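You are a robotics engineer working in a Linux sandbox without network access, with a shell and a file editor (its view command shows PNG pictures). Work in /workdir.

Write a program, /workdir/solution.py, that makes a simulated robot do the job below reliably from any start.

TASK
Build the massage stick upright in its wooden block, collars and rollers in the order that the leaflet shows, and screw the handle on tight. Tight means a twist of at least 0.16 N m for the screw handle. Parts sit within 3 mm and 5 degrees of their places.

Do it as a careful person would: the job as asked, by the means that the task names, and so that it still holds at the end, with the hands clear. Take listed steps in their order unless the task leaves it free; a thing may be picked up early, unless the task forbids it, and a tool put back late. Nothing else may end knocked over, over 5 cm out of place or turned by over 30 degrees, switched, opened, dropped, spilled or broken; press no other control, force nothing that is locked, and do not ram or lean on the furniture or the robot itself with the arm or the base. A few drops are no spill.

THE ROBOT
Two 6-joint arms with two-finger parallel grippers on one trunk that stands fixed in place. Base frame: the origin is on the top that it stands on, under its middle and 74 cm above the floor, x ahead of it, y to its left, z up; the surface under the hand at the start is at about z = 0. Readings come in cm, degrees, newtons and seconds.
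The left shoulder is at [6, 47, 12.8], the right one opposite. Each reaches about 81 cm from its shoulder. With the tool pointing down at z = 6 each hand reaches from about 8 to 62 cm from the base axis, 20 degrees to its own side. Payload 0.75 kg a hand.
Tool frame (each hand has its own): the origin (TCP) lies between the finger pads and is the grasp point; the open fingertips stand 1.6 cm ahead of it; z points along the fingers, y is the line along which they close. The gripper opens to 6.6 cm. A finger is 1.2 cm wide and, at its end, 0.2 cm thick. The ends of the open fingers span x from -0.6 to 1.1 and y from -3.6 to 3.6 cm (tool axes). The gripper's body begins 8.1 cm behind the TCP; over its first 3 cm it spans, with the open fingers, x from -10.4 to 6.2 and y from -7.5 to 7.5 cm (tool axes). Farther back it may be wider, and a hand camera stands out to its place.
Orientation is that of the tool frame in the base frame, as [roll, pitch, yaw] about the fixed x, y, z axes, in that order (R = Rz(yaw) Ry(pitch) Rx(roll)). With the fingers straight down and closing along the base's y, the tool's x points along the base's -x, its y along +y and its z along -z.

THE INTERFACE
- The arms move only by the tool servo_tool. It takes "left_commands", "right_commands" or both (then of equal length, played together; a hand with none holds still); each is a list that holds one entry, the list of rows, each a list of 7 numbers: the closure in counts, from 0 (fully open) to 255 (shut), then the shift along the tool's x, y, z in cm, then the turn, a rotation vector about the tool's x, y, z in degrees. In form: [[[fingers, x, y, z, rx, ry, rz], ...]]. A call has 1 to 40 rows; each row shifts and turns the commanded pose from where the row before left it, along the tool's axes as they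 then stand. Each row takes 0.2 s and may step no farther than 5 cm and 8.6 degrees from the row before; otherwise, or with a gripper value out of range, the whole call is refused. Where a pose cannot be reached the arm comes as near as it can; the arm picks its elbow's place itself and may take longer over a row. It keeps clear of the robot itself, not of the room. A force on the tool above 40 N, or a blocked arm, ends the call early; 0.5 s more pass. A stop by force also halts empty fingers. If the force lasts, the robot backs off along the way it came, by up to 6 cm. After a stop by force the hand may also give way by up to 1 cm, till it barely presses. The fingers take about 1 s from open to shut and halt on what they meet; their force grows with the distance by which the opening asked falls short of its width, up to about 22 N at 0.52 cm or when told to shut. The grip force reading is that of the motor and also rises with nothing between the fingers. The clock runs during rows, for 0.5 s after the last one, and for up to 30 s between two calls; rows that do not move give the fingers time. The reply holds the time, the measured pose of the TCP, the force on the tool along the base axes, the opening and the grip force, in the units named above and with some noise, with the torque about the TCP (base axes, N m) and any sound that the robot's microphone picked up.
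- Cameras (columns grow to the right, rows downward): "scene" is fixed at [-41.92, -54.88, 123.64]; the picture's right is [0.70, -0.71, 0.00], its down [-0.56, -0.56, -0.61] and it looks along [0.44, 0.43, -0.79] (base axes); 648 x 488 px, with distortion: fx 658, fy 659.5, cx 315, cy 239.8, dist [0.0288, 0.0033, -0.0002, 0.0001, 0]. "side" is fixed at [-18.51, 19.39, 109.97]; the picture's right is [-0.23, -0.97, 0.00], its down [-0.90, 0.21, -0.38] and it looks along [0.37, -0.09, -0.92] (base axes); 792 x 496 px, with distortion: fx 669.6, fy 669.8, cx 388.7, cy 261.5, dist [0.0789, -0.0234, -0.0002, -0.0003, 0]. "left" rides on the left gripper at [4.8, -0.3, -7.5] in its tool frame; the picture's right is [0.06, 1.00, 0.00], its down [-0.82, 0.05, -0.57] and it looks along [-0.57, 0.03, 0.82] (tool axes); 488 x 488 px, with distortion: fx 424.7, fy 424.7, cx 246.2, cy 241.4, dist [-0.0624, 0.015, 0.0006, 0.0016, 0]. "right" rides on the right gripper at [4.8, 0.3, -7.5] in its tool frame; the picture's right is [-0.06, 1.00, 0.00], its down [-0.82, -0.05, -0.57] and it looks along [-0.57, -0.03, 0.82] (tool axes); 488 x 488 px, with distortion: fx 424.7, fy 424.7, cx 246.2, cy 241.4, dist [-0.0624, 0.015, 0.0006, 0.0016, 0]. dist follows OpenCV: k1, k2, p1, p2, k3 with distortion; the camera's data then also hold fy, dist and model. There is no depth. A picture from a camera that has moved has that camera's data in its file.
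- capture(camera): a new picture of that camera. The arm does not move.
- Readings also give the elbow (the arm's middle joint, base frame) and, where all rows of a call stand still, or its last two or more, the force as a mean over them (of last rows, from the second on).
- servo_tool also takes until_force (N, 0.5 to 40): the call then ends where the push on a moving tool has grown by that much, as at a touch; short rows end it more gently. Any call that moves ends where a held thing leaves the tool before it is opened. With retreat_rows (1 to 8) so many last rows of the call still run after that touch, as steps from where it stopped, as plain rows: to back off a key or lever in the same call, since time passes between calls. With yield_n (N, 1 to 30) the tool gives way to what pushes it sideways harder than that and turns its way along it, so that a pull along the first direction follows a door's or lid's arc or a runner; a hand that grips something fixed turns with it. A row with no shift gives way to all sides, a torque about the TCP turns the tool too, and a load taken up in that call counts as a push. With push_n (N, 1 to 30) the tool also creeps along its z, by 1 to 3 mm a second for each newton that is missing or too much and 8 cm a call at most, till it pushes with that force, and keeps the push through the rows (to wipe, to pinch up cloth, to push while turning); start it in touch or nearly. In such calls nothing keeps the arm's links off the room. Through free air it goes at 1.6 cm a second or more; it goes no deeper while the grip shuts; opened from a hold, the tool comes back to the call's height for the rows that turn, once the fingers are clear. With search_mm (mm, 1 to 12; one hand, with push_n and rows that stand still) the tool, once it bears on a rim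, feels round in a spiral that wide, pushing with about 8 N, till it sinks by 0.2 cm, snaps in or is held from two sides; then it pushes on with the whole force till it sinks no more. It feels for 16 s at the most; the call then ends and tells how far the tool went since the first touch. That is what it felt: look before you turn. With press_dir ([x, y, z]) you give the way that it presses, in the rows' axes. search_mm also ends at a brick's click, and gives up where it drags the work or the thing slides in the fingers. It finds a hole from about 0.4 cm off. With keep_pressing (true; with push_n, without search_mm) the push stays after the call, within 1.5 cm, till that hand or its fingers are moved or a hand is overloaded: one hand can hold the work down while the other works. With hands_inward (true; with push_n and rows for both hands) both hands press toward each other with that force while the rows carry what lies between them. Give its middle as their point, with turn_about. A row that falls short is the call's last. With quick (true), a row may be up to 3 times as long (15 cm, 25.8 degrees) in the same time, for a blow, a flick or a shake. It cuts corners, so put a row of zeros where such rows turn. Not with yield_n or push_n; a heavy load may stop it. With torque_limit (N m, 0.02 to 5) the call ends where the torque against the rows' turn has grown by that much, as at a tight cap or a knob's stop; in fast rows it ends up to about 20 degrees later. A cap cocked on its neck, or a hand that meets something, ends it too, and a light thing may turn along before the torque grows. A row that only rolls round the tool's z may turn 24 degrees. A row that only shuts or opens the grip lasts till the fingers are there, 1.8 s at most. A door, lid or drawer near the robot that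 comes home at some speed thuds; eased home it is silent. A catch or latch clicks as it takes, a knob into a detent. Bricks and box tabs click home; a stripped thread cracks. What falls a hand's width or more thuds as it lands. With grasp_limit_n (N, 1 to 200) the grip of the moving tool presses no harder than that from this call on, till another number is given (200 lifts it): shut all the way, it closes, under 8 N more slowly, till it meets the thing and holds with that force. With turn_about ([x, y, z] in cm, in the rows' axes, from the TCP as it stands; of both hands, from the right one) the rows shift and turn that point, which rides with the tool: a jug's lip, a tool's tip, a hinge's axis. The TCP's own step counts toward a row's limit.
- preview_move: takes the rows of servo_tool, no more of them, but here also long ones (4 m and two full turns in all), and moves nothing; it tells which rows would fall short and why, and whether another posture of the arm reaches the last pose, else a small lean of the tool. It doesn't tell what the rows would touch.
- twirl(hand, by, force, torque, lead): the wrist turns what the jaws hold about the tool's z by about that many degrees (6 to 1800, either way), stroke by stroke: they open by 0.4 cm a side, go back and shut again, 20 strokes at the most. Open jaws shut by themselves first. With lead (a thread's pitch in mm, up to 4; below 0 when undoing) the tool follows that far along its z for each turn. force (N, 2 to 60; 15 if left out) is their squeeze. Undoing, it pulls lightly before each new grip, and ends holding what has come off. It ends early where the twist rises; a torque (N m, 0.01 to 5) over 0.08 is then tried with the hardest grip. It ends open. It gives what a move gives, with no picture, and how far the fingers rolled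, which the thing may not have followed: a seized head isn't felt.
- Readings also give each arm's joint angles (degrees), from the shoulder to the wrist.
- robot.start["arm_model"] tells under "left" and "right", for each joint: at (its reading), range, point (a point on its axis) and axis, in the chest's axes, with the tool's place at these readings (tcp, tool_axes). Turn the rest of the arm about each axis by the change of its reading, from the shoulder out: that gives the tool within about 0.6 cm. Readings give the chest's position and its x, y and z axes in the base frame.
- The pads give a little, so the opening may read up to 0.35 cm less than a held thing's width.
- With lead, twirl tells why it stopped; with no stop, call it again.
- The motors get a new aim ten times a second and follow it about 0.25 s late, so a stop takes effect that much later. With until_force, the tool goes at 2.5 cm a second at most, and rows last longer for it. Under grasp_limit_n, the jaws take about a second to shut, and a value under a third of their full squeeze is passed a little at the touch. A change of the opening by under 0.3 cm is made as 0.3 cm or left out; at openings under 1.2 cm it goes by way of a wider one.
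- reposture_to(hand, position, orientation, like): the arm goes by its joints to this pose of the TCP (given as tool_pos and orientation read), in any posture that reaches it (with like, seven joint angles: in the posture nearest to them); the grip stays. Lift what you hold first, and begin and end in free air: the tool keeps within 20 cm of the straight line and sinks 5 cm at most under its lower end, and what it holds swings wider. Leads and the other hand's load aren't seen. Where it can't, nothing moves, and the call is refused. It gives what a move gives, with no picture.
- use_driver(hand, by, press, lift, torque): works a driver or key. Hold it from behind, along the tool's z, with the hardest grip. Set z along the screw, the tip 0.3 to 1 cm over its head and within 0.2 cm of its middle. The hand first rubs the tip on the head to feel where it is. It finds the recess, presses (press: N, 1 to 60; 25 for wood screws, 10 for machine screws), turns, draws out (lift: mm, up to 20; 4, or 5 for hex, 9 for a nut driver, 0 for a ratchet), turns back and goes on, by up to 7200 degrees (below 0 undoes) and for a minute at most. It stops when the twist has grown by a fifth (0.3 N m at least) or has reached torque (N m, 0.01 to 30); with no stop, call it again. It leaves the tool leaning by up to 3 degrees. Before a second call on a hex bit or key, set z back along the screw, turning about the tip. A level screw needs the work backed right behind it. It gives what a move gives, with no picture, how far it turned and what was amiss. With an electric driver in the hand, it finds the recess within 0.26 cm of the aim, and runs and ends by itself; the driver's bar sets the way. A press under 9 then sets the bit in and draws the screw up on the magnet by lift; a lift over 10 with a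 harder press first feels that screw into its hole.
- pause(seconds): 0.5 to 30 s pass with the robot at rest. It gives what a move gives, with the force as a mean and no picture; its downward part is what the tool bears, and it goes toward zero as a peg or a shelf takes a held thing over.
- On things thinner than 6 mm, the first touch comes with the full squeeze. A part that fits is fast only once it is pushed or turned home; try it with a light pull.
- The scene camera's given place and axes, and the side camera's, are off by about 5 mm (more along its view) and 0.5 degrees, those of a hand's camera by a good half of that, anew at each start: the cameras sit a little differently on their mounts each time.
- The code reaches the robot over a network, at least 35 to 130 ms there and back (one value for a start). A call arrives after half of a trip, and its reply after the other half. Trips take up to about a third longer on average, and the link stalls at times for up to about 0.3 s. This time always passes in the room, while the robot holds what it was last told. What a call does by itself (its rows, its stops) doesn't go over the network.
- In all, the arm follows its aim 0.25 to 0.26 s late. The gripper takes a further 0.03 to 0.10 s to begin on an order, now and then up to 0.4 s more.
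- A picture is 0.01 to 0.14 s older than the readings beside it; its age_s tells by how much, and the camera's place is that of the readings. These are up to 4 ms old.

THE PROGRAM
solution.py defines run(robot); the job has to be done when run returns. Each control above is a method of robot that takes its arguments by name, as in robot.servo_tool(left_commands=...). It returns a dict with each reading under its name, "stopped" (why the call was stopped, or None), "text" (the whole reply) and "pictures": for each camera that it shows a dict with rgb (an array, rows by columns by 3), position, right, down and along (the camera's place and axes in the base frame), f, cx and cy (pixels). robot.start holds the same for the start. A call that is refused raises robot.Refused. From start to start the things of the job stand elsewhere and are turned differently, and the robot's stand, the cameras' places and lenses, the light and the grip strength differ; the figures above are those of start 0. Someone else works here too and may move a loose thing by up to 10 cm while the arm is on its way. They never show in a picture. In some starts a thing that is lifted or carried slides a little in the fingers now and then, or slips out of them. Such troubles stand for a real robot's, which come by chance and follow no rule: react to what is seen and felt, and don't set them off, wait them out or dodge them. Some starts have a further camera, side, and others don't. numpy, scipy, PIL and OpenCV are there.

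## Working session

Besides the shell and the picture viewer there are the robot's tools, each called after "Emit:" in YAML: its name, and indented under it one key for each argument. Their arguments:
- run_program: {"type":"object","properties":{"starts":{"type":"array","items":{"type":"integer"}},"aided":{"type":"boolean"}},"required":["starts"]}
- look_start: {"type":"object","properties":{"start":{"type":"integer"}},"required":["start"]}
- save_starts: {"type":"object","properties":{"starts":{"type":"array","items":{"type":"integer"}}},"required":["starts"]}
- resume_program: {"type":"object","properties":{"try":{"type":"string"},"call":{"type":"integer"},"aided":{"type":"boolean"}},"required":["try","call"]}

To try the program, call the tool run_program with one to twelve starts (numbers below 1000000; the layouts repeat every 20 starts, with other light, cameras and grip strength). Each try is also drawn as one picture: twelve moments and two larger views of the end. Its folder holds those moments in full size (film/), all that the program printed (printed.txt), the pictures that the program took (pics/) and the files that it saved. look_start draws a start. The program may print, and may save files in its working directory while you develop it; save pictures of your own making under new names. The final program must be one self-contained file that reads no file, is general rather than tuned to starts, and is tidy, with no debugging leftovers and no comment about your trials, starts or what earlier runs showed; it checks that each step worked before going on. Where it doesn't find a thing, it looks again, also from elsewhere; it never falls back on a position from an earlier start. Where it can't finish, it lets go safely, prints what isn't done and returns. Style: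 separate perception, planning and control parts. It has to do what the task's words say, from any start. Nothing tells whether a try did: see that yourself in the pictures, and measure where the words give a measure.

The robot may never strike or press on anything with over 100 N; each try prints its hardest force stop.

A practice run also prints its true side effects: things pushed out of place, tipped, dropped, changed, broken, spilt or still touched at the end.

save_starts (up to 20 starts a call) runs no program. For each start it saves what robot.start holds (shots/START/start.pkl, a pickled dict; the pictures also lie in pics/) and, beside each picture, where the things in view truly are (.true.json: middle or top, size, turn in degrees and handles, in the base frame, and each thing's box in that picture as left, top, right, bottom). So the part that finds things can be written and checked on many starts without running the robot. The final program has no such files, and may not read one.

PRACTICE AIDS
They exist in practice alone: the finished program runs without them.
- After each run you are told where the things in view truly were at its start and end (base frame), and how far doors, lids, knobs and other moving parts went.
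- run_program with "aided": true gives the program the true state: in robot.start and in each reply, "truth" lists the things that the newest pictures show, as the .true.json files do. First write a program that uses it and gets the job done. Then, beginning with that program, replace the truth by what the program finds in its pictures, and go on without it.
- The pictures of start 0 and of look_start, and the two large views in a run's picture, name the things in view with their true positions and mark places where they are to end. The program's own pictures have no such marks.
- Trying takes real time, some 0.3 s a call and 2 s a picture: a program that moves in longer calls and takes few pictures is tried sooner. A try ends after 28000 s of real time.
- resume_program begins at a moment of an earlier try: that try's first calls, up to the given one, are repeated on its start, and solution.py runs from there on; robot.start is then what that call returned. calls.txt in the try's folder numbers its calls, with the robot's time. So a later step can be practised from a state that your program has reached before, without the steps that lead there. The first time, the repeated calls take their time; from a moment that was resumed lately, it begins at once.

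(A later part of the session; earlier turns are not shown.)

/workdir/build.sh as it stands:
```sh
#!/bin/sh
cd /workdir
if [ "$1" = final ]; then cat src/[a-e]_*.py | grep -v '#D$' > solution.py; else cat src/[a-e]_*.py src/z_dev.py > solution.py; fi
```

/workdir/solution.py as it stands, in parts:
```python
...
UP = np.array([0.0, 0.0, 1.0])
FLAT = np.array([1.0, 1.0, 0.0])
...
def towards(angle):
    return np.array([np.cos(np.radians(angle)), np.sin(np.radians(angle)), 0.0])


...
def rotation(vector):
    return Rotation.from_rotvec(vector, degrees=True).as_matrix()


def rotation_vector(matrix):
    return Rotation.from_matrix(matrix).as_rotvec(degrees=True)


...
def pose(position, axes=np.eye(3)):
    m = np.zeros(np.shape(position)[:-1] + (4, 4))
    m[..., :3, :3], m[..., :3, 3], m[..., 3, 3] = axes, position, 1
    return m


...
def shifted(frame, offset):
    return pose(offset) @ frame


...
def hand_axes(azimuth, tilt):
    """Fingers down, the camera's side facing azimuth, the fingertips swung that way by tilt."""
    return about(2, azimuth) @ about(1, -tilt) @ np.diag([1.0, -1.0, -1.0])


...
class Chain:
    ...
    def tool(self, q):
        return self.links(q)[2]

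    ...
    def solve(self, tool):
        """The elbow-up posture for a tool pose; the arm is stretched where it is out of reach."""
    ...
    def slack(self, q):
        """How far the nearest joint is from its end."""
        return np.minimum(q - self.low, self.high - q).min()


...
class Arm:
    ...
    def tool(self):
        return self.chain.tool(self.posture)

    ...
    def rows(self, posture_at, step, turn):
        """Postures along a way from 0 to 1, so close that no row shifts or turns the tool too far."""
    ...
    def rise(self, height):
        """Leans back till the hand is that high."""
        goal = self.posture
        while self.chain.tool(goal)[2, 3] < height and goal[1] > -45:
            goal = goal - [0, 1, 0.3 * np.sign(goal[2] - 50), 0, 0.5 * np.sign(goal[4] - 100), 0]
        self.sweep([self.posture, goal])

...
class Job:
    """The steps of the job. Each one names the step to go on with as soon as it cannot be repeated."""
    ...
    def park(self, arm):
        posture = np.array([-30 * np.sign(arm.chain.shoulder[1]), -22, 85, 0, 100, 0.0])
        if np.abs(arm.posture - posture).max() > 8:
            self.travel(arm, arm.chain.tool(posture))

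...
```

```bash
cd /workdir && sed -n 1,330p src/e_task.py
```

```text
# ======================================================================================
# The job
# ======================================================================================

# Where the right hand looks over the table from, as x, y, azimuth and tilt; the left mirrors it.
SURVEY = [(26, -32, 5, 35), (18, -26, -10, 60), (18, -14, 20, 65), (14, -10, 60, 25), (22, -2, 100, 50),
          (26, -12, 140, 20), (9, -6, 120, 35), (9, -26, 150, 30), (12, -18, 200, 10)]
SURVEY_HEIGHT = 36.0


# Twists in N m, as both wrists feel them: the handle begins to bear, is tight if that lasts, is surely tight.
BEARING, LASTING, TIGHT = 0.13, 0.21, 0.32


class Job:
    """The steps of the job. Each one names the step to go on with as soon as it cannot be repeated."""

    def __init__(self, robot):
        link = Link(robot)
        self.arms = [Arm(link, side) for side in ("left", "right")]
        self.scene = Scene([arm.chain.shoulder for arm in self.arms])
        self.planner = Planner(self.scene, self.arms)
        self.step, self.arm = self.survey, self.arms[0]
        self.order, self.failures = [], []
        self.tours = self.line_ups = self.azimuth = self.turned = self.small_steps = 0
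        self.threaded = self.tight = False
        self.idle_torques, self.twists = [], []

    @property
    def helper(self):
        return self.planner.other(self.arm)

    @property
    def missing(self):
        return self.order[len(self.scene.stack):]

    @property
    def mount(self):
        return self.seat_handle if self.missing == ["handle"] else self.thread

    # ---------------------------------------------------------------- getting about

    def nearest_first(self, point):
        return sorted(self.arms, key=lambda arm: norm(arm.chain.shoulder - point))

    def travel(self, arm, goal):
        for _ in range(2):
            arm.sweep(self.planner.path(arm, arm.chain.solve(goal)))
            log('    travel', arm.side, goal[:3, 3], arm.chain.solve(goal).round(), 'miss', arm.miss(goal))  #D
            if norm(arm.miss(goal)) < 3.0:
                return
        raise Setback(f"the {arm.side} arm did not get where it was sent")

    def park(self, arm):
        posture = np.array([-30 * np.sign(arm.chain.shoulder[1]), -22, 85, 0, 100, 0.0])
        if np.abs(arm.posture - posture).max() > 8:
            self.travel(arm, arm.chain.tool(posture))

    # ---------------------------------------------------------------- looking

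    def look(self, arm):
        picture = arm.picture()
        view = arm.view(picture)
        parts = self.scene.take_in(view)
        arm.calibration.note(arm.read_at(picture), view, parts)
        return view

    def tour(self):
        """Pictures of the whole table, taken from above everything on it, from other places each time."""
        pictures, shift = [], (0, 2, -2, 4)[self.tours % 4]
        self.tours, self.scene.mapped = self.tours + 1, False
        for arm in self.arms:
            self.park(self.planner.other(arm))
            side, height = -np.sign(arm.chain.shoulder[1]), SURVEY_HEIGHT + 2 * bool(arm.load)
            for x, y, azimuth, tilt in SURVEY:
                tool = pose([x + shift, side * y, height], hand_axes(side * (azimuth + 3 * shift), tilt))
                if self.planner.ranked(arm, [[tool]], arm.load, spare=1.0):
                    self.travel(arm, tool)
                    pictures.append((arm, arm.picture()))
        return pictures

    def calibrate(self, pictures):
        for arm in self.arms:
            own = [picture for taker, picture in pictures if taker is arm]
            arm.wood = wood_colour(own)
            views = [arm.view(picture) for picture in own]
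            arm.calibration.set_tips(views[0].rays(find_fingertips(views)) @ views[0].frame[:3, :3])
            for picture in own:
                view = arm.view(picture)
                arm.calibration.note(arm.read_at(picture), view, find_parts(view, RINGS, 0.15))
        calibrate([arm.calibration for arm in self.arms], (0, 4, 2.5, 1.2))

    def map_out(self, views):
        scene, spots = self.scene, grid(np.arange(-5, 50, 0.8), np.arange(-45, 45, 0.8), [0])
        foot = find_foot(views, spots[distance(scene.fixtures + easel(scene.leaflet), spots) > 4], scene.stack_top)
        if foot is None:
            raise Setback("the block is not in sight")
        scene.foot, scene.plate, scene.stud = foot, find_plate(views, foot), foot.centre * FLAT + STUD_TOP * UP
        scene.parts, scene.mapped = [], True
        for view in views:
            scene.take_in(view)
        check_scene(scene)  #D

    def survey(self):
        for arm in self.arms:
            arm.rise(SURVEY_HEIGHT)
        pictures = self.tour()
        self.calibrate(pictures)
        views = [arm.view(picture) for arm, picture in pictures]
        self.scene.leaflet = find_leaflet(views, grid(range(10, 60, 3), range(-51, 52, 3), range(120, 241, 10)))
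        if self.scene.leaflet is None:
            raise Setback("the leaflet is not in sight")
        self.map_out(views)
        self.order, self.step = self.read_order(views), self.thread
        log('ORDER', ''.join(k[0] for k in self.order))  #D

    def resurvey(self):
        self.map_out([arm.view(picture) for arm, picture in self.tour()])
        self.step = self.mount

    def read_order(self, views):
        """Reads the leaflet's panels, and goes closer to those that have not been seen well."""
        scene, eyes = self.scene, []
        for _ in range(12):
            place = scene.leaflet
            rollers = [read_roller(views, place, middle) for middle in ROLLER_PANELS]
            wanted = [DISC] if disc_merit(views, place) < 0.35 else ROLLER_PANELS[[not kind for kind in rollers]]
            if not len(wanted):
                return ["collar"] + rollers + ["collar", "handle"]
            point, azimuths = page_points(place, wanted)[0], place[2] + np.arange(140, 221, 20)
            lookouts = [(arm, tool) for arm in self.nearest_first(point)
                        for tool in self.planner.lookouts(arm, point, 36, (35, 55), azimuths)
                        if all(norm(tool[:3, 3] - eye) > 3 for eye in eyes)]
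            for arm, tool in lookouts[:1]:
                eyes.append(tool[:3, 3])
                self.travel(arm, tool)
                views.append(self.look(arm))
                better = find_leaflet(views, place + grid(range(-4, 5, 2), range(-12, 13, 2), (-6, 0, 6)))
                scene.leaflet = place if better is None else better
        raise Setback("the leaflet could not be read")

    def watch(self, arm, point, length, dips):
        """Views of a point from up to three sides, each taken only when it is asked for."""
        eyes = []
        for tool in self.planner.lookouts(arm, point, length, dips):
            eye = carry(tool, arm.calibration.mount[:3, 3])
            if len(eyes) < 3 and all(norm(eye - other) > 5 for other in eyes):
                eyes.append(eye)
                with suppress(NoWay):
                    self.travel(arm, tool)
                    yield self.look(arm)

    def search(self):
        """Looks over the table, outwards from the working hand, till every part that is missing is known."""
        scene, spots = self.scene, self.planner.search_spots()
        spots = spots[np.argsort(norm(spots - self.arm.tool[:3, 3]))]
        while len(spots) and any(len(scene.loose(kind)) < self.missing.count(kind) for kind in self.missing):
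            spot, spots = spots[0], spots[1:]
            for arm in self.nearest_first(spot):
                if view := next(self.watch(arm, spot, 40, (55, 75)), None):
                    spots = spots[~scene.shows(view, spots)]
                    log('  search', arm.side, spot, len(spots), [part.kind for part in scene.parts])  #D
                    break

    # ---------------------------------------------------------------- taking a part

    def pick(self, arm, part, grasp):
        self.arm = arm
        self.failures.append(grasp)
        self.travel(arm, backed(grasp, APPROACH))
        for standoff in (APPROACH, 3.0):
            arm.settle(backed(grasp, standoff), 0.15 * standoff)
            view = self.look(arm)
            fit = fit_part(view, part, () if part.upright else UP)
            centre = view.on_level(unit(fit.centre - view.position), part.centre[2])
            log('    pick', fit, centre - part.centre)  #D
            if fit.quality < 0.6 or norm(centre - part.centre) > 1.2 or norm(fit.centre - centre) > 1.5:
                self.scene.parts = [other for other in self.scene.parts if other is not part]
                raise Setback(f"the {part.kind} is no longer where it was")
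            grasp = shifted(pivoted(grasp, swing(part.axis, fit.axis), part.centre), centre - part.centre)
            part = Part(part.kind, centre, fit.axis)
            if not self.planner.ranked(arm, [[backed(grasp, 3.0), grasp]], without=part, least=0.0, spare=1.0):
                raise Setback(f"there is no room to take the {part.kind} that way")
        arm.closure = closure_for(opening(part.kind))
        arm.creep(grasp, grasp[:3, 2], 0.7, 2.5)
        arm.grip(SHUT)
        log('    grip', arm.reading('grip_width'))  #D
        if not arm.grips(part.kind):
            arm.grip(0)
            arm.line(backed(arm.tool, APPROACH))
            self.look(arm)
            raise Setback(f"the fingers missed the {part.kind}")
        self.failures.pop()
        self.scene.parts = [other for other in self.scene.parts if norm(other.centre - part.centre) > 2.0]
        arm.load = as_load(part, arm.tool)
        arm.load.centre[1], arm.load.axis = 0.0, unit(arm.load.axis * [1, 0, 1])
        arm.line(shifted(arm.tool, 6 * UP))

    def put_down(self, arm):
        tool = next(filter(self.untried, self.planner.set_downs(arm, arm.load)), None)
        if tool is None:
            raise Setback(f"there is no room to put the {arm.load.kind} down")
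        self.failures.append(tool)
        self.travel(arm, shifted(tool, 6 * UP))
        arm.settle(shifted(tool, 2.5 * UP), 0.5)
        arm.creep(tool, -UP, 0.5)
        self.failures.pop()
        self.scene.parts.append(arm.load.moved(tool).settled())
        self.release(arm)
        self.look(arm)

    @staticmethod
    def release(arm):
        arm.grip(0)
        arm.load = None
        arm.line(backed(arm.tool, RETREAT))

    def untried(self, tool):
        return all(np.abs((tool - other) * [5, 5, 5, 1]).max() > 1.2 for other in self.failures)

    def fetch(self, kind):
        """Gets a part of that kind into a hand that can mount it. One that lies badly is laid better first."""
        for _ in range(2):
            for _, arm, part, grasp in self.planner.fetchings(self.scene.loose(kind)):
                if self.untried(grasp):
                    log('  fetch', arm.side, part, _)  #D
                    self.pick(arm, part, grasp)
                    return
            for arm in self.arms:
                self.park(arm)
        ways = [(merit, arm, part, grasp) for arm in self.arms for part in self.scene.loose(kind)
                for merit, grasp in self.planner.grasps(arm, part, for_mounting=False) if self.untried(grasp)]
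        if not ways:
            self.failures = []
            raise Setback(f"no {kind} is in sight and in reach")
        self.pick(*max(ways, key=lambda way: way[0])[1:])
        self.put_down(self.arm)
        raise Setback(f"the {kind} had to be laid elsewhere")

    def take_next(self):
        """Gets the next part into a hand. One that has failed to go on a few times is taken afresh."""
        if self.arm.load and (self.line_ups >= 3 or not self.planner.mountings(self.arm, self.arm.load)):
            self.put_down(self.arm)
        if not self.arm.load:
            self.line_ups = 0
            self.search()
            self.fetch(self.missing[0])

    # ---------------------------------------------------------------- the rings

    def check_load(self, picture):
        """Measures where the load sits in the fingers."""
        arm, view = self.arm, self.arm.view(picture, past_load=False)
        load = arm.load.moved(view.tool)
        fit = fit_load(view, load)
        log('    load', fit.moved(np.linalg.inv(view.tool)), 'was', arm.load.centre, truth_error(fit))  #D
        if fit.quality < 0.45 or not arm.grips(load.kind):
            raise Setback(f"the {load.kind} does not sit well in the fingers")
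        arm.load = as_load(fit, view.tool)
        if norm(np.cross(fit.axis, load.axis)) > 0.22:
            raise Setback(f"the {load.kind} has swung in the fingers")

    def sight_stud(self):
        """Looks straight down the rod and notes where its tip is."""
        arm, scene = self.arm, self.scene
        self.travel(arm, self.planner.above_stud(arm, self.azimuth))
        for _ in range(3):
            arm.settle(self.planner.above_stud(arm, self.azimuth), 0.6)
            picture = arm.picture()
            self.check_load(picture)
            view = arm.view(picture)
            stud = find_stud(view, scene.stud)
            if stud is None:
                break
            lean = (stud - scene.foot.centre) * FLAT
            shift = unit(lean) * max(norm(lean) - 0.7, 0)
            scene.stud, scene.foot, scene.plate = stud, scene.foot.moved(pose(shift)), shifted(scene.plate, shift)
            if norm((stud - view.position) * FLAT) < 0.7:
                return
        self.step = self.resurvey
        raise Setback("the rod's tip is not in sight")

    def line_up(self):
        """Brings the load just over the rod's tip, from above, so that the joints lag as they will lower down."""
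        arm, planner = self.arm, self.planner
        mountings = planner.mountings(arm, arm.load)
        if not mountings:
            raise Setback("the rod is out of reach")
        self.azimuth = mountings[3 * self.line_ups % len(mountings)][1]
        self.line_ups += 1
        self.sight_stud()
        arm.settle(planner.over_rod(arm.load, self.azimuth, STUD_TOP + 3.0), 0.6)
        arm.creep(planner.over_rod(arm.load, self.azimuth, STUD_TOP + 1.4), -UP, 0.5, 2.0)
        self.check_load(arm.picture())
        arm.creep(planner.over_rod(arm.load, self.azimuth, STUD_TOP + 0.6), -UP, 0.3)
        goal = planner.over_rod(arm.load, self.azimuth, max(arm.load.moved(arm.tool).mouth[2], STUD_TOP + 0.4))
        arm.settle(goal, 0.1 if arm.load.kind == "handle" else 0.18, 8)

    def thread(self):
        """Lowers the next ring over the rod's tip and lets it slide down."""
        self.take_next()
        arm, scene, kind = self.arm, self.scene, self.missing[0]
        self.threaded = False
        try:
            self.line_up()
            height = max(scene.stack_top + 0.5, STUD_TOP - 4)
            height += arm.creep(self.planner.over_rod(arm.load, self.azimuth, height), -scene.rod_axis, 0.5)
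            if height > STUD_TOP - 1.5:
                arm.settle(shifted(arm.tool, 3 * UP), 0.5)
                raise Setback(f"the {kind} did not go onto the rod")
            self.threaded = arm.grips(kind)
        except Setback:
            if arm.grips(kind):
                raise
        self.step = self.confirm
        self.release(arm)

    def confirm(self):
        """Checks that the ring that left the hand lies on the stack, or at least went down the rod and nowhere else."""
        scene, kind = self.scene, self.missing[0]
        calibrate([arm.calibration for arm in self.arms], (1.0,))
        place = Part(kind, scene.on_rod(scene.stack_top + HALF[kind]), scene.rod_axis)
        if not any(lies_on_stack(view, place) for view in self.watch(self.arm, place.centre, 28, (40,))):
            self.search()
            if not self.threaded or len(scene.loose(kind)) >= self.missing.count(kind):
                self.step = self.thread
                raise Setback(f"the {kind} is not on the rod")
        scene.stack.append(kind)
```

```bash
cd /workdir && sed -n 330,520p src/e_task.py; cat src/z_dev.py; cat tmp/exp1.py; cat tmp/t6.py; cat ed.py
```

```text
        scene.stack.append(kind)
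        log('ON', kind)  #D
        self.step = self.mount

    # ---------------------------------------------------------------- the handle

    def measure_gap(self):
        """The gap under the handle as the helping hand sees it, or None if there is no handle on the rod."""
        top = self.scene.on_rod(STACK_FOOT + sum(2 * HALF[kind] for kind in self.order[:-1]))
        gaps = (handle_gap(view, top) for view in self.watch(self.helper, top + UP, 20, (29,)))
        return next((gap for gap in gaps if gap is not None), None)

    def hold_rod(self):
        helper = self.helper
        for before, at in self.planner.holds(helper)[:1]:
            self.travel(helper, before)
            helper.settle(before, 0.5)
            view = helper.view(helper.picture())  #D
            log('    foot', fit_part(view, self.scene.foot), self.scene.foot)  #D
            helper.creep(at, at[:3, 2], 1.2, 2.0)
            helper.grip(SHUT)
        if not helper.grips("foot"):
            raise Setback("the rod could not be held")

    def seat_handle(self):
        """Sets the handle on the stud and starts its thread."""
        self.take_next()
        arm, scene, planner = self.arm, self.scene, self.planner
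        try:
            self.line_up()
            log('   over', truth_of('screw handle'), truth_of('rod'))  #D
            arm.creep(planner.over_rod(arm.load, self.azimuth, STUD_TOP - 1.5), -scene.rod_axis, 0.25, 0.7)
            gap = self.measure_gap()
            log('   GAP', gap, arm.load.moved(arm.tool).mouth, truth_of('screw handle'))  #D
            if gap is None or gap > GAP_SEATED + 0.3 or not arm.grips("handle"):
                raise Setback("the handle did not go onto the stud")
        except Setback:
            over_stud = norm((arm.load.moved(arm.tool).mouth - scene.stud) * FLAT) < 1.0
            if over_stud and arm.grips("handle"):
                arm.settle(shifted(arm.tool, 3 * UP), 0.5)
            elif over_stud:
                scene.stack.append("handle")
                arm.load, self.step = None, self.inspect
            raise
        handle = arm.load.moved(arm.tool)
        scene.stack.append("handle")
        load, arm.load, self.step = arm.load, None, self.screw
        last = planner.stroke(arm, load, self.azimuth)[1]
        arm.arc(planner.over_rod(load, last, handle.mouth[2]), handle.mouth, 4.0)
        self.hold_rod()
        self.idle_torques.append(self.torques())
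        self.swing_back(load, handle.mouth, self.azimuth)
        self.release(arm)

    def swing_back(self, load, mouth, azimuth):
        """Opens the fingers and takes them round the handle."""
        self.arm.grip(closure_for(opening("handle")))
        self.arm.expect_free(self.arm.arc(self.planner.over_rod(load, azimuth, mouth[2]), mouth, 8.0))

    def torques(self):
        """What each of the two wrists feels against the screwing."""
        return np.array([self.arm.reading("wrist_torque")[2], -self.helper.reading("wrist_torque")[2]])

    def twist(self):
        """The twist between the hands, beyond what their wrists feel while the handle runs freely."""
        torques = self.torques()
        twist = np.min(torques - np.median(self.idle_torques or [torques], 0))
        if twist < BEARING:
            self.idle_torques.append(torques)
        log('      twist', torques, twist, self.arm.reading('force'), self.arm.reading('grip_width'), self.helper.reading('grip_width'))  #D
        return twist

    def regrip(self, tool):
        """Takes the handle on the rod, near that pose. Gives the handle as it was seen."""
        arm = self.arm
        arm.settle(tool, 0.6)
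        view, expected = arm.view(arm.picture()), TURNING_GRIP.moved(tool)
        handle = fit_part(view, expected, basis(UP).T[:2])
        log('    regrip', handle, handle.centre - expected.centre, truth_of('screw handle'), truth_of('rod'), truth_of('block'))  #D
        if handle.quality < 0.6 or norm(handle.centre - expected.centre) > 1.5:
            handle = expected
        arm.settle(shifted(tool, handle.centre - expected.centre), 0.25, 2)
        arm.grip(SHUT)
        if not (arm.grips("handle") and self.helper.grips("foot")):
            raise Setback("a hand has lost the stick")
        return handle

    def turn(self, mouth, azimuth, last):
        """One stroke, in small steps once the handle bears."""
        arm = self.arm
        while azimuth > last + 4 and self.turning:
            aim, guard = (azimuth - 3, {}) if self.small_steps else (last, {"torque_limit": LASTING})
            pace = 7.0 if self.turned < 0.8 * THREAD else 3.5
            bears = arm.arc(self.planner.over_rod(TURNING_GRIP, aim, mouth[2]), mouth, pace, **guard)
            self.twists.append(self.twist())
            self.tight = not bears and (self.twists[-1] > TIGHT or min(self.twists[-7:]) > LASTING)
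            self.small_steps = 8 if bears or self.twists[-1] > BEARING else max(self.small_steps - 1, 0)
            reached = aim + (heading(arm.tool[:3, 2]) - aim + 180) % 360 - 180
            self.turned, azimuth = self.turned + max(azimuth - reached, 10), reached

    @property
    def turning(self):
        return not self.tight and self.turned < 1.6 * THREAD

    def screw(self):
        """Turns the handle stroke by stroke against the helping hand."""
        arm, planner, load, azimuth = self.arm, self.planner, TURNING_GRIP, self.azimuth
        self.step, self.tight, self.twists, self.turned = self.inspect, False, [0.0], 0.0
        if not self.helper.grips("foot"):
            self.hold_rod()
        first, last = planner.stroke(arm, load, azimuth)
        log('STROKE', first, last)  #D
        mouth = self.scene.on_rod(STUD_TOP - 0.6)
        self.travel(arm, backed(planner.over_rod(load, azimuth, mouth[2]), RETREAT))
        while self.turning:
            mouth = self.regrip(planner.over_rod(load, azimuth, mouth[2])).mouth
            self.turn(mouth, azimuth, last)
            azimuth = first if self.turning else self.azimuth
            self.swing_back(load, mouth, azimuth)
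        log('TURNED', self.turned, self.tight)  #D
        self.release(arm)
        self.release(self.helper)

    def inspect(self):
        """Checks that the handle is tight and all the way down."""
        gap = self.measure_gap()
        log('GAP', gap, truth_of('screw handle'), truth_of('rod'))  #D
        if gap is None:
            self.scene.stack.pop()
            self.step = self.seat_handle
            raise Setback("the handle has come off")
        if not self.tight or gap > GAP_HOME + 0.35:
            self.step = self.screw
            raise Setback("the handle is not screwed home")
        self.step = None

    # ---------------------------------------------------------------- the whole

    def free_hands(self):
        """Opens a hand that has lost its load, and takes the hands off the stick."""
        for arm in (self.arm, self.helper):
            if arm.load and not arm.grips(arm.load.kind):
                arm.load = None
                arm.grip(0)
            elif arm.closure and not arm.load:
                self.release(arm)

    def build(self):
        setbacks = {}
        while self.step:
            try:
                self.step()
            except Setback as setback:
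                log('SETBACK', setback)  #D
                stage = len(self.missing)
                setbacks[stage] = setbacks.get(stage, 0) + 1
                if setbacks[stage] > (9 if self.order else 3):
                    raise
                with suppress(Setback):
                    self.free_hands()

    def withdraw(self):
        """Lays down what the hands still hold and takes them clear."""
        with suppress(Setback):
            self.free_hands()
        for _ in range(3):
            with suppress(Setback):
                if self.arm.load:
                    self.put_down(self.arm)
        for arm in self.arms:
            with suppress(Setback):
                self.park(arm)


def run(robot):
    job = Job(robot)
    try:
        job.build()
        print("The stick is built and its handle is tight.")
    except Setback as setback:
        print(f"Not done: {setback}. On the rod: {', '.join(job.scene.stack) or 'nothing'}. The handle is not tight.")
    job.withdraw()


import pickle as _pickle, time as _time, os as _os
np.set_printoptions(suppress=True, linewidth=200, precision=2, legacy='1.25')
_S = {'n': 0, 'truth': {}, 'views': [], 'robot': None, 'out': '.'}
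def log(*a):
    s = ' '.join([f"[{_S['n']}]"] + [f"{x.kind}{x.centre}{x.axis}q{x.quality:.2f}" if isinstance(x, Part) else f'{x:.2f}' if isinstance(x, (float, np.floating)) else str(x) for x in a])
    if _S.get('file'): _S['file'].write(s + '\n'); _S['file'].flush()
    if not _S.get('file') or (str(a[0]).strip()[:3].isupper() and a[0] != 'ON' and 'thud' not in s): print(s[:200], flush=True)
def truth_of(name):
    return [(t.get('centre'), t.get('yaw'), t.get('tilt')) for t in _S['truth'] if name in t['name']]
def truth_error(part):
    ts = truth_of(part.kind)
    if not ts: return ''
    t = min(ts, key=lambda t: norm(part.centre - t[0])); return f"err{part.centre - t[0]} tilt {t[2]}"
def check_scene(scene):
    for p in scene.parts: log('  part', p)
    log('  foot', scene.foot, heading(scene.plate[:3, 0]))
def _flush():
    for n, v in _S['views']:
        im = v.rgb[:, :, ::-1].copy(); im[v.clear == 0] //= 2; im[v.clear == 0, 0] += 30
        for e, m in v.dbg:
            for pts, c in ((m, (0, 255, 0)), (e, (0, 0, 255))):
                for p in np.round(pts).astype(int):
                    if 0 <= p[0] < im.shape[1] and 0 <= p[1] < im.shape[0]: im[p[1], p[0]] = c
        if v.dbg or not _os.path.exists(f"{_S['out']}/v{n}.png"): cv2.imwrite(f"{_S['out']}/v{n}.png", im)
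    _S['views'] = []
def seen_view(v):
    if len(_S['views']) > 20: _flush()
    n = _S['ids'].get(id(v.rgb), 0); _S['views'].append((n, v)); j = _S.get('job')
    if _S.get('vf') and j and hasattr(j, 'scene'):
        a = min(j.arms, key=lambda a: norm(a.tool[:3, 3] - v.tool[:3, 3])); L = a.load; sc = j.scene
        _pickle.dump((n, v.frame, v.wood, np.packbits(v.clear), v.tool, dict(stud=sc.stud, foot=sc.foot and sc.foot.centre, stack=list(sc.stack), leaflet=sc.leaflet, plate=sc.plate,
            parts=[(p.kind, p.centre, p.axis, p.quality) for p in sc.parts], errors=[b.calibration.errors for b in j.arms],
            load=L and (L.kind, L.centre, L.axis), width=float(a.reading('grip_width')), closure=a.closure, truth=_S['truth'])), _S['vf']); _S['vf'].flush()
class _Rec:
    def __init__(s, robot):
        s.r = robot; s.start = robot.start; s.Refused = robot.Refused; s.f = open('rec.pkl', 'wb') if _S['out'] == '.' else None; _S['ids'] = {}
        if s.f: _pickle.dump(s.start, s.f); _S['file'] = open('log.txt', 'w'); _S['vf'] = open('views.pkl', 'wb')
    def __getattr__(s, name):
        def call(**kw):
            o = getattr(s.r, name)(**kw); _S['n'] += 1
            if s.f: _pickle.dump((name, kw, o), s.f); s.f.flush()
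            if o.get('truth'): _S['truth'] = o['truth']
            for p in (o.get('pictures') or {}).values(): _S['ids'][id(p['rgb'])] = _S['n']
            t = o.get('text', '')
            if o.get('stopped'): log('STOPPED', o['stopped'])
            for line in t.split('\n'):
                if 'heard' in line or 'short by' in line or 'as near as' in line: log('TEXT', line[:230])
            return o
        return call
_init = Job.__init__
def _init2(s, r): _S['job'] = s; _init(s, r)
Job.__init__ = _init2
def _scenario(name):
    rnd = np.random.default_rng(_START)
    def attempt(j, f, n=8):
        for _ in range(n):
            try: return f()
            except Setback as e:
                log('SETBACK', e)
                with suppress(Setback): j.free_hands()
        raise Setback('dev: gave up')
    def drop(j):
        a = j.arm; az = j.planner.mountings(a, a.load)[0][1]; c = j.planner.path(a, a.chain.solve(j.planner.above_stud(a, az)))
        P = [q for x, y in zip(c, c[1:]) for q in a.rows(lambda t: x + t * (y - x), 3.0, 7.5)]
        k = int(rnd.uniform(.3, 1) * (len(P) - 3)); a.play(P[:k]); a.closure = 0; a.play(P[k:k + 3]); kind = a.load.kind; a.load = None
        j.arms[0].link.robot.pause(seconds=2); a.picture(); log('DROPPED', kind, a.tool[:3, 3], truth_of(kind if kind != 'handle' else 'screw'))
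    def lay(j):
        a = j.arm; t = next(j.planner.set_downs(a, a.load)); p = t[:3, 3] * FLAT + 3.6 * UP
        t = j.planner.ranked(a, [[pose(p + 5 * UP, hand_axes(z, -46)), pose(p, hand_axes(z, -46))] for z in range(0, 360, 20)], a.load)[0][1]
        j.travel(a, t[0]); a.settle(t[1], .4); kind = a.load.kind; j.release(a); a.picture(); log('LAID', kind, truth_of(kind))
    def rings(j):
        j.survey(); j.order = ['knobbly', 'smooth', 'ribbed', 'collar', 'smooth', 'knobbly', 'ribbed', 'collar', 'handle']
        for k in range(4):
            for how in name:
                attempt(j, j.take_next); (drop if how == 'd' else lay)(j)
            j.step = j.thread
            while len(j.scene.stack) == k: attempt(j, lambda: j.step())
    def handle(j):
        j.survey(); j.order = ['handle'] + j.order[:-1]
        for tilt in (10, -15, -43):
            attempt(j, j.take_next); attempt(j, j.line_up); j.put_down(j.arm)
            p = j.scene.loose('handle')[0]; ax = hand_axes(heading(p.axis), tilt); g = pose(p.centre - p.axis - ax @ PAD, ax)
            for a in [a for a in j.arms if j.planner.ranked(a, [[backed(g, 9), g]], without=p)][:1]:
                j.pick(a, p, g); log('SWUNG', a.load); a.load = TURNING_GRIP.moved(np.eye(4))
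                attempt(j, lambda: (j.take_next(), j.line_up())); j.put_down(j.arm)
            attempt(j, j.take_next); drop(j)
        attempt(j, j.take_next)
    Job.build = handle if name == 'h' else rings
try: _START = int(_os.getcwd().split('start')[-1])
except ValueError: _START = int(_os.environ.get('START', -1))
_SCENARIOS = {1000: 'h', 1017: 'h', 1001: 'dd', 1005: 'dl', 1006: 'dl'}
if _START in _SCENARIOS: _scenario(_SCENARIOS[_START])
_run = run
def run(robot):
    t = _time.time(); c = _time.process_time()
    try: _run(_Rec(robot))
    finally: _flush(); log('END real', _time.time() - t, 'cpu', _time.process_time() - c)

def run(robot):
    j = Job(robot); a = j.arms[1]
    a.rise(36); j.park(a); j.scene.mapped=True
    def pv(tools, closure):
        T=[a.measured]+tools; rows=[]
        for x,y in zip(T,T[1:]):
            s=np.linalg.inv(x)@y; rows.append([closure]+np.r_[s[:3,3],rotation_vector(s[:3,:3])].round(3).tolist())
        return robot.preview_move(right_commands=[rows])
    first=True
    import re
    for name,c0,ang in (('base',a.chain.shoulder*FLAT,54),('base',a.chain.shoulder*FLAT,90),('trunk',np.zeros(3),-60)):
      for closure in (0,62,200):
        for turn in (90,0):
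          out=[]
          for r in ((10,12,13,14,15,16,17,18) if name=='base' else (6,7,8,9,10,11,12,14)):
            t=pose(c0+r*towards(ang)+2.2*UP,hand_axes(ang+turn+(180 if turn==0 and name=='trunk' else 0),0))
            o=pv([shifted(t,20*UP),t],closure)
            if first: print({k:v for k,v in o.items() if k!='truth'}); first=False
            m=re.findall(r'row 2[^\n]*?([\d.]+) cm',o['text']); out.append(m[0] if m else '-')
          print(name,ang,closure,turn,out)
    print(o['text'])
import sys,time; sys.path.insert(0,'.')
from lib import load as ld
exec(open('solution.py').read())
class FR:
    def __init__(s,st): s.start=st
    def capture(s,camera): return s.start
def put(arm,q):
    t=arm.chain.tool(q); arm.link.reply=dict(arm.link.reply); arm.link.reply[arm.side+'_tool_pos']=t[:3,3]; arm.link.reply[arm.side+'_orientation']=Rotation.from_matrix(t[:3,:3]).as_euler('xyz',True)
Arm.play=lambda s,p,**k: put(s,p[-1])
def setup(s):
    st,T=ld(s); j=Job(FR(st)); sc=j.scene
    y=[2.5,5,5,0,7.5,10,10,10,10,10,0,10,0,10,0,0,10,5,10,7.5][s]
    sc.foot=Part('foot',np.array([13.5,y,7.4]),UP); sc.plate=pose([13.5,y,0]); sc.stud=np.array([13.5,y,28.])
    for t in T:
        if t['name']=='leaflet': c=np.array(t['centre'])+9.65*towards(t['yaw']-90); sc.leaflet=np.array([c[0],c[1],t['yaw']+270])
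        for k in RINGS+('handle',):
            if k in t['name'] and 'rod' not in t['name']: sc.parts.append(Part(k,np.array(t['centre']),towards(t['yaw']) if k=='handle' else UP))
    return j
if __name__=='__main__':
  j=setup(0); a=j.arms[1]
  for x,y,az,ti in SURVEY:
    q=a.chain.solve(pose([x,y,36.],hand_axes(az,ti))); print(q.round(),j.planner.clearance(a,q[None],floor=28))
  log=lambda *a:None
  for s in range(20):
    j=setup(s); t0=time.time(); out=[]
    for a in j.arms: a.rise(36)
    for a in j.arms: j.park(a)
    for k in RINGS+('handle',):
        j.scene.mapped=True; F=j.planner.fetchings(j.scene.loose(k))
        for p in j.scene.parts:
            if p.kind==k:
                f=[f for f in F if f[2] is p]
                out.append(f"{k[0]}{f[0][1].side[0]}{f[0][0]:.1f}" if f else f"{k[0]} NONE {p.centre} {[[round(m,1) for m,g in j.planner.grasps(a,p,False)[:1]] for a in j.arms]}")
    if F:
        _,a,p,g=F[0]; l=as_load(p,g); az=j.planner.mountings(a,l)[0][1]; j.scene.parts=[]; h=j.planner.holds(j.planner.other(a))
        out.append(f"az {az:.0f} {np.round(j.planner.stroke(a,l,az))} hold {len(h)} {j.planner.other(a).chain.solve(h[0][1]).round() if h else ''}")
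    print(s,' '.join(out),round(time.time()-t0,1))
import glob
def rep(old,new,count=1):
    hits=[f for f in sorted(glob.glob('/workdir/src/[a-ez]_*.py')) if old in open(f).read()]
    n=sum(open(f).read().count(old) for f in hits)
    assert n==count or (count==0 and n), (n,old[:80])
    for f in hits:
        s=open(f).read(); open(f,'w').write(s.replace(old,new))
def between(a,b,new):
    hits=[f for f in sorted(glob.glob('/workdir/src/[a-ez]_*.py')) if a in open(f).read()]
    assert len(hits)==1,(hits,a)
    s=open(hits[0]).read(); i=s.index(a); j=s.index(b,i+1) if b else len(s); open(hits[0],'w').write(s[:i]+new+s[j:])
```

```bash
cd /workdir && ls runs | tail -40; cat runs/019*/printed.txt | cut -c1-900; python tmp/t6.py
```

```text
010_start3
011_start1
011_start12
011_start18
011_start6
012_start3
013_start3
014_start3
015_start3
015_start8
016_start20
016_start21
016_start22
016_start24
016_start25
016_start27
016_start28
016_start29
016_start30
016_start31
016_start33
016_start36
017_start20
017_start21
017_start22
017_start24
017_start25
017_start27
017_start29
017_start30
017_start31
017_start33
017_start36
017_start37
018_start1000
018_start1001
018_start1005
018_start1006
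018_start1017
019_start0
[0]     travel right [ 24.28 -36.46  35.67] [ 30. -22.  85.  -0. 100.   0.] miss [ 0.26 -0.02 -0.25]
{'stopped': None, 'text': "right hand would fall short: row 2 (row 2: the arm would meet the robot's body; short by 8.4 cm and 0.0 degrees; no clear posture reaches the last pose from here)", 'right hand would fall short': "row 2 (row 2: the arm would meet the robot's body; short by 8.4 cm and 0.0 degrees; no clear posture reaches the last pose from here)", 'pictures': {}}
base 54 0 90 ['8.4', '7.9', '7.9', '7.9', '6.1', '3.7', '-', '-']
base 54 0 0 ['-', '-', '-', '-', '-', '-', '-', '-']
base 54 62 90 ['8.4', '7.9', '7.9', '7.9', '6.1', '3.7', '-', '-']
base 54 62 0 ['-', '-', '-', '-', '-', '-', '-', '-']
base 54 200 90 ['8.4', '7.9', '7.9', '7.9', '6.1', '3.7', '-', '-']
base 54 200 0 ['-', '-', '-', '-', '-', '-', '-', '-']
base 90 0 90 ['9.5', '8.5', '8.5', '8.5', '6.7', '4.7', '1.3', '-']
base 90 0 0 ['-', '-', '-', '-', '-', '-', '-', '-']
base 90 62 90 ['9.5', '8.5', '8.5', '8.5', '6.7', '4.7', '1.3', '-']
base 90 62 0 ['-', '-', '-', '-', '-', '-', '-', '-']
base 90 200 90 ['9.5', '8.5', '8.5', '8.5', '6.7', '4.7', '1.3', '-']
base 90 200 0 ['-', '-', '-', '-', '-', '-', '-', '-']
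trunk -60 0 90 ['-', '-', '-', '-', '-', '-', '-', '-']
trunk -60 0 0 ['5.6', '3.6', '0.6', '-', '-', '-', '-', '-']
trunk -60 62 90 ['-', '-', '-', '-', '-', '-', '-', '-']
trunk -60 62 0 ['5.6', '3.6', '0.6', '-', '-', '-', '-', '-']
trunk -60 200 90 ['-', '-', '-', '-', '-', '-', '-', '-']
trunk -60 200 0 ['5.6', '3.6', '0.6', '-', '-', '-', '-', '-']
every row is in reach
[  58.  -22.   90.  -27.   89. -132.] [7.]
[102. -10.  94. -60. 112. -84.] [3.09]
[101.  -5.  93. -64.  82. -96.] [1.84]
[  83.    4.   65.   -9.   88. -159.] [6.85]
[ 58.  11.  67.  35.  65. 134.] [5.64]
[ 51.  26.  35.  23. 117. 101.] [6.29]
[ 74.   7.  65.  24.  83. 137.] [7.]
[ 54. -15.  84.  32. 112.  96.] [6.92]
[ 73.   8.  57.   9. 121.  57.] [6.65]
0 cr7.0 cl7.0 sr7.0 sr6.1 rl7.1 rr7.1 kl7.2 kr7.1 h NONE [ 13.9 -35.9   1.7] [[], [3.1]] 2.5
1 cl6.9 cl7.2 sr6.6 sl7.1 rl6.9 rl6.9 kl7.1 kr6.9 hr6.1 az 142 [158.  90.] hold 28 [-57.  46.  80. -55.  90. 132.] 2.5
2 cr6.9 cl6.4 sr6.1 sl7.1 rl6.9 rr7.0 kl7.1 kr6.9 hr6.8 az 142 [158.  90.] hold 24 [-57.  46.  80. -55.  90. 132.] 2.5
3 cr7.1 cl7.1 sr6.5 sl6.4 rl7.0 rl6.5 kl6.7 kr7.1 hr5.5 az 146 [174.  90.] hold 20 [-60.  53.  66. -56.  92. 125.] 2.5
4 cr6.5 cl7.1 sr4.9 sl7.1 rl6.8 rl6.8 kl6.8 kr6.3 hr6.8 az 132 [152.  92.] hold 24 [-53.  35. 101. -65.  75. 134.] 2.2
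5 cl6.3 cl7.2 sr6.3 sl6.5 rl7.1 rr6.1 kl7.0 kr6.3 hr4.5 az 128 [144.  92.] hold 32 [-54.  40.  91. -52.  89. 138.] 2.4
6 cr5.6 cl6.0 sl6.2 sl7.1 rl6.6 rr6.4 kl6.4 kr6.3 hr5.1 az 128 [144.  92.] hold 25 [-109.   38.  108.   74.   83. -146.] 2.1
7 cr6.2 cl6.5 sr6.3 sl7.0 rl6.2 rr6.3 kl6.5 kr6.3 hr6.4 az 128 [144.  92.] hold 32 [-54.  40.  91. -52.  89. 138.] 2.2
8 cl6.8 cl6.7 sl7.0 sl6.3 rl6.7 rr6.2 kl6.4 kr6.2 hr6.1 az 128 [144.  92.] hold 29 [-54.  40.  91. -52.  89. 138.] 2.5
9 cl6.6 cl6.4 sr6.3 sl6.8 rl7.2 rl6.3 kl6.5 kr6.2 hr5.6 az 127 [143.  91.] hold 32 [-54.  40.  91. -52.  89. 138.] 2.4
10 cr7.0 cl7.0 sl6.5 sl7.2 rl6.9 rl7.0 kl7.0 kr7.0 hr6.8 az 146 [174.  90.] hold 18 [-59.  43.  85. -67.  74. 125.] 2.4
11 cr6.3 cl7.2 sr6.3 sl7.0 rl7.1 rr6.2 kl7.1 kr6.3 hr5.1 az 127 [143.  91.] hold 32 [-52.  36.  99. -58.  82. 137.] 2.2
12 cr7.1 cl6.9 sr7.2 sl6.9 rl7.1 rr7.0 kl7.1 kr7.1 hr6.8 az 146 [174.  90.] hold 21 [-60.  53.  66. -56.  92. 125.] 2.6
13 cr6.3 cl7.0 sr6.4 sl7.1 rl7.1 rl6.8 kl6.9 kr6.2 hr5.4 az 127 [143.  91.] hold 36 [-50.  43.  98. -65.  91. 143.] 2.5
14 cr7.1 cl7.1 sr6.5 sl6.9 rl7.1 rr7.0 kl6.9 kr6.5 hr6.5 az 146 [174.  90.] hold 23 [-57.  53.  75. -70.  90. 131.] 2.5
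15 cl7.1 cr6.1 sr7.1 sl6.9 rl6.0 rr6.3 kl7.1 kr7.1 hr5.7 az 146 [174.  90.] hold 19 [-60.  53.  67. -56.  92. 125.] 2.6
16 cl6.3 cl7.2 sr6.4 sl7.0 rl6.0 rl7.0 kl6.9 kr6.3 hl6.6 az -14 [  6. -70.] hold 18 [  65.   52.   68.   71.   64. -112.] 2.3
17 cl6.7 cl6.9 sr6.9 sl6.6 rl5.9 rr6.6 kl6.6 kr6.7 hr3.3 az 142 [158.  94.] hold 26 [-57.  46.  80. -55.  90. 132.] 2.5
18 cr6.3 cl6.3 sl6.3 sl6.7 rl7.1 rr6.2 kl7.1 kl6.1 hr6.4 az 128 [144.  92.] hold 25 [-109.   38.  108.   74.   83. -146.] 2.4
19 cr6.5 cl6.8 sr6.4 sl7.0 rl7.0 rr5.7 kl7.2 kr6.5 hr5.9 az 132 [152.  92.] hold 31 [-52.  45.  93. -67.  91. 140.] 2.3
```

View /workdir/start0/pics/000_side.png

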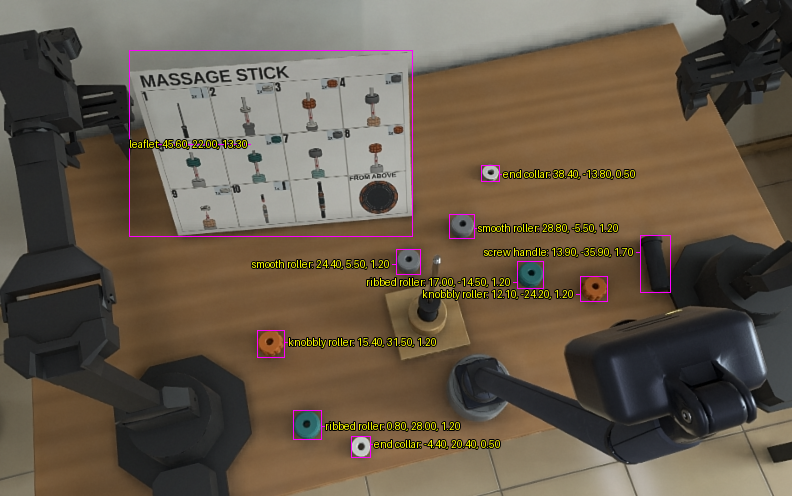

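```bash
cd /workdir && cat > tmp/exp2.py <<'EOF'

def run(robot):
    import re, pickle
    j = Job(robot); a = j.arms[1]
    for b in j.arms: b.rise(36)
    for b in j.arms: j.park(b)
    j.scene.mapped=True
    def pv(tools, closure):
        T=[a.measured]+tools; rows=[]
        for x,y in zip(T,T[1:]):
            s=np.linalg.inv(x)@y; rows.append([closure]+np.r_[s[:3,3],rotation_vector(s[:3,:3])].round(3).tolist())
        return robot.preview_move(right_commands=[rows])
    rnd=np.random.default_rng(0); D=[]
    for name,c0,angs,r0,r1,N in (('base',a.chain.shoulder*FLAT,(0,115),26,7,450),('trunk',np.zeros(3),(-130,20),22,3,300)):
        n=0
        while n<N:
            ang=rnd.uniform(*angs); az=rnd.uniform(0,360); tilt=rnd.uniform(-40,40); lean=rnd.choice([0,rnd.uniform(-30,30)]); z=rnd.choice([2.2,2.2,rnd.uniform(2,14)])
            ax=rotation(lean*towards(az))@hand_axes(az,tilt)
            ts=[pose(c0+r*towards(ang)+z*UP,ax) for r in np.arange(r0,r1-.1,-1.)]
            q=np.array([a.chain.solve(t) for t in ts]); k=0
            while k<len(q) and a.chain.slack(q[k])>2 and (k==0 or np.abs(q[k]-q[k-1]).max()<20): k+=1
            if k<10: continue
            q0=a.chain.solve(shifted(ts[0],14*UP)); p=a.chain.solve(a.measured)
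            if np.abs(q0-q[0]).max()>70: continue
            via=list(a.chain.tool(np.linspace(p,q0,4)[1:]))
            try: o=pv(via+[ts[0],ts[k-1]],62)
            except robot.Refused as e: print(e); continue
            D.append((name,ts[0],ts[k-1],o['text'])); n+=1
    pickle.dump(D,open('guard.pkl','wb'))
EOF
./build.sh && cat tmp/exp2.py >> solution.py
```

```text
(no output)
```

Emit:
run_program:
  starts: [0]
  aided: true

```text
start 0: the program ran to its end; ended at 68 s after 756 calls; force stops 0; side effects: none; picture: runs/020_start0/film.png
truly, at the start (base frame, cm): end collar middle [38.4, -13.8, 0.5], turned 105.0 degrees; knobbly roller middle [15.4, 31.5, 1.2], turned 176.0 degrees; smooth roller middle [28.8, -5.5, 1.2], turned 106.0 degrees; ribbed roller middle [0.8, 28.0, 1.2], turned 111.0 degrees; ribbed roller middle [17.0, -14.5, 1.2], turned 128.0 degrees; smooth roller middle [24.4, 5.5, 1.2], turned 12.0 degrees; knobbly roller middle [12.1, -24.2, 1.2], turned 117.0 degrees; end collar middle [-4.4, 20.4, 0.5], turned -7.0 degrees; screw handle middle [13.9, -35.9, 1.7], turned 169.0 degrees; leaflet middle [45.6, 22.0, 13.3], turned -98.0 degrees
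truly, at the end (base frame, cm): end collar middle [38.4, -13.8, 0.5], turned 105.0 degrees; knobbly roller middle [15.4, 31.5, 1.2], turned 176.0 degrees; smooth roller middle [28.8, -5.5, 1.2], turned 106.0 degrees; ribbed roller middle [0.8, 28.0, 1.2], turned 111.0 degrees; ribbed roller middle [17.0, -14.5, 1.2], turned 128.0 degrees; smooth roller middle [24.4, 5.5, 1.2], turned 12.0 degrees; knobbly roller middle [12.1, -24.2, 1.2], turned 117.0 degrees; end collar middle [-4.4, 20.4, 0.5], turned -7.0 degrees; screw handle middle [13.9, -35.9, 1.7], turned 169.0 degrees; leaflet middle [45.6, 22.0, 13.3], turned -98.0 degrees; handled rod middle [13.5, 5.0, 14.6], turned -90.0 degrees
[0]     travel left [24.29 36.43 35.66] [-30. -22.  85.  -0. 100.   0.] miss [ 0.04 -0.03 -0.31]
[0]     travel right [ 24.28 -36.46  35.67] [ 30. -22.  85.  -0. 100.   0.] miss [ 0.13  0.06 -0.16]
```

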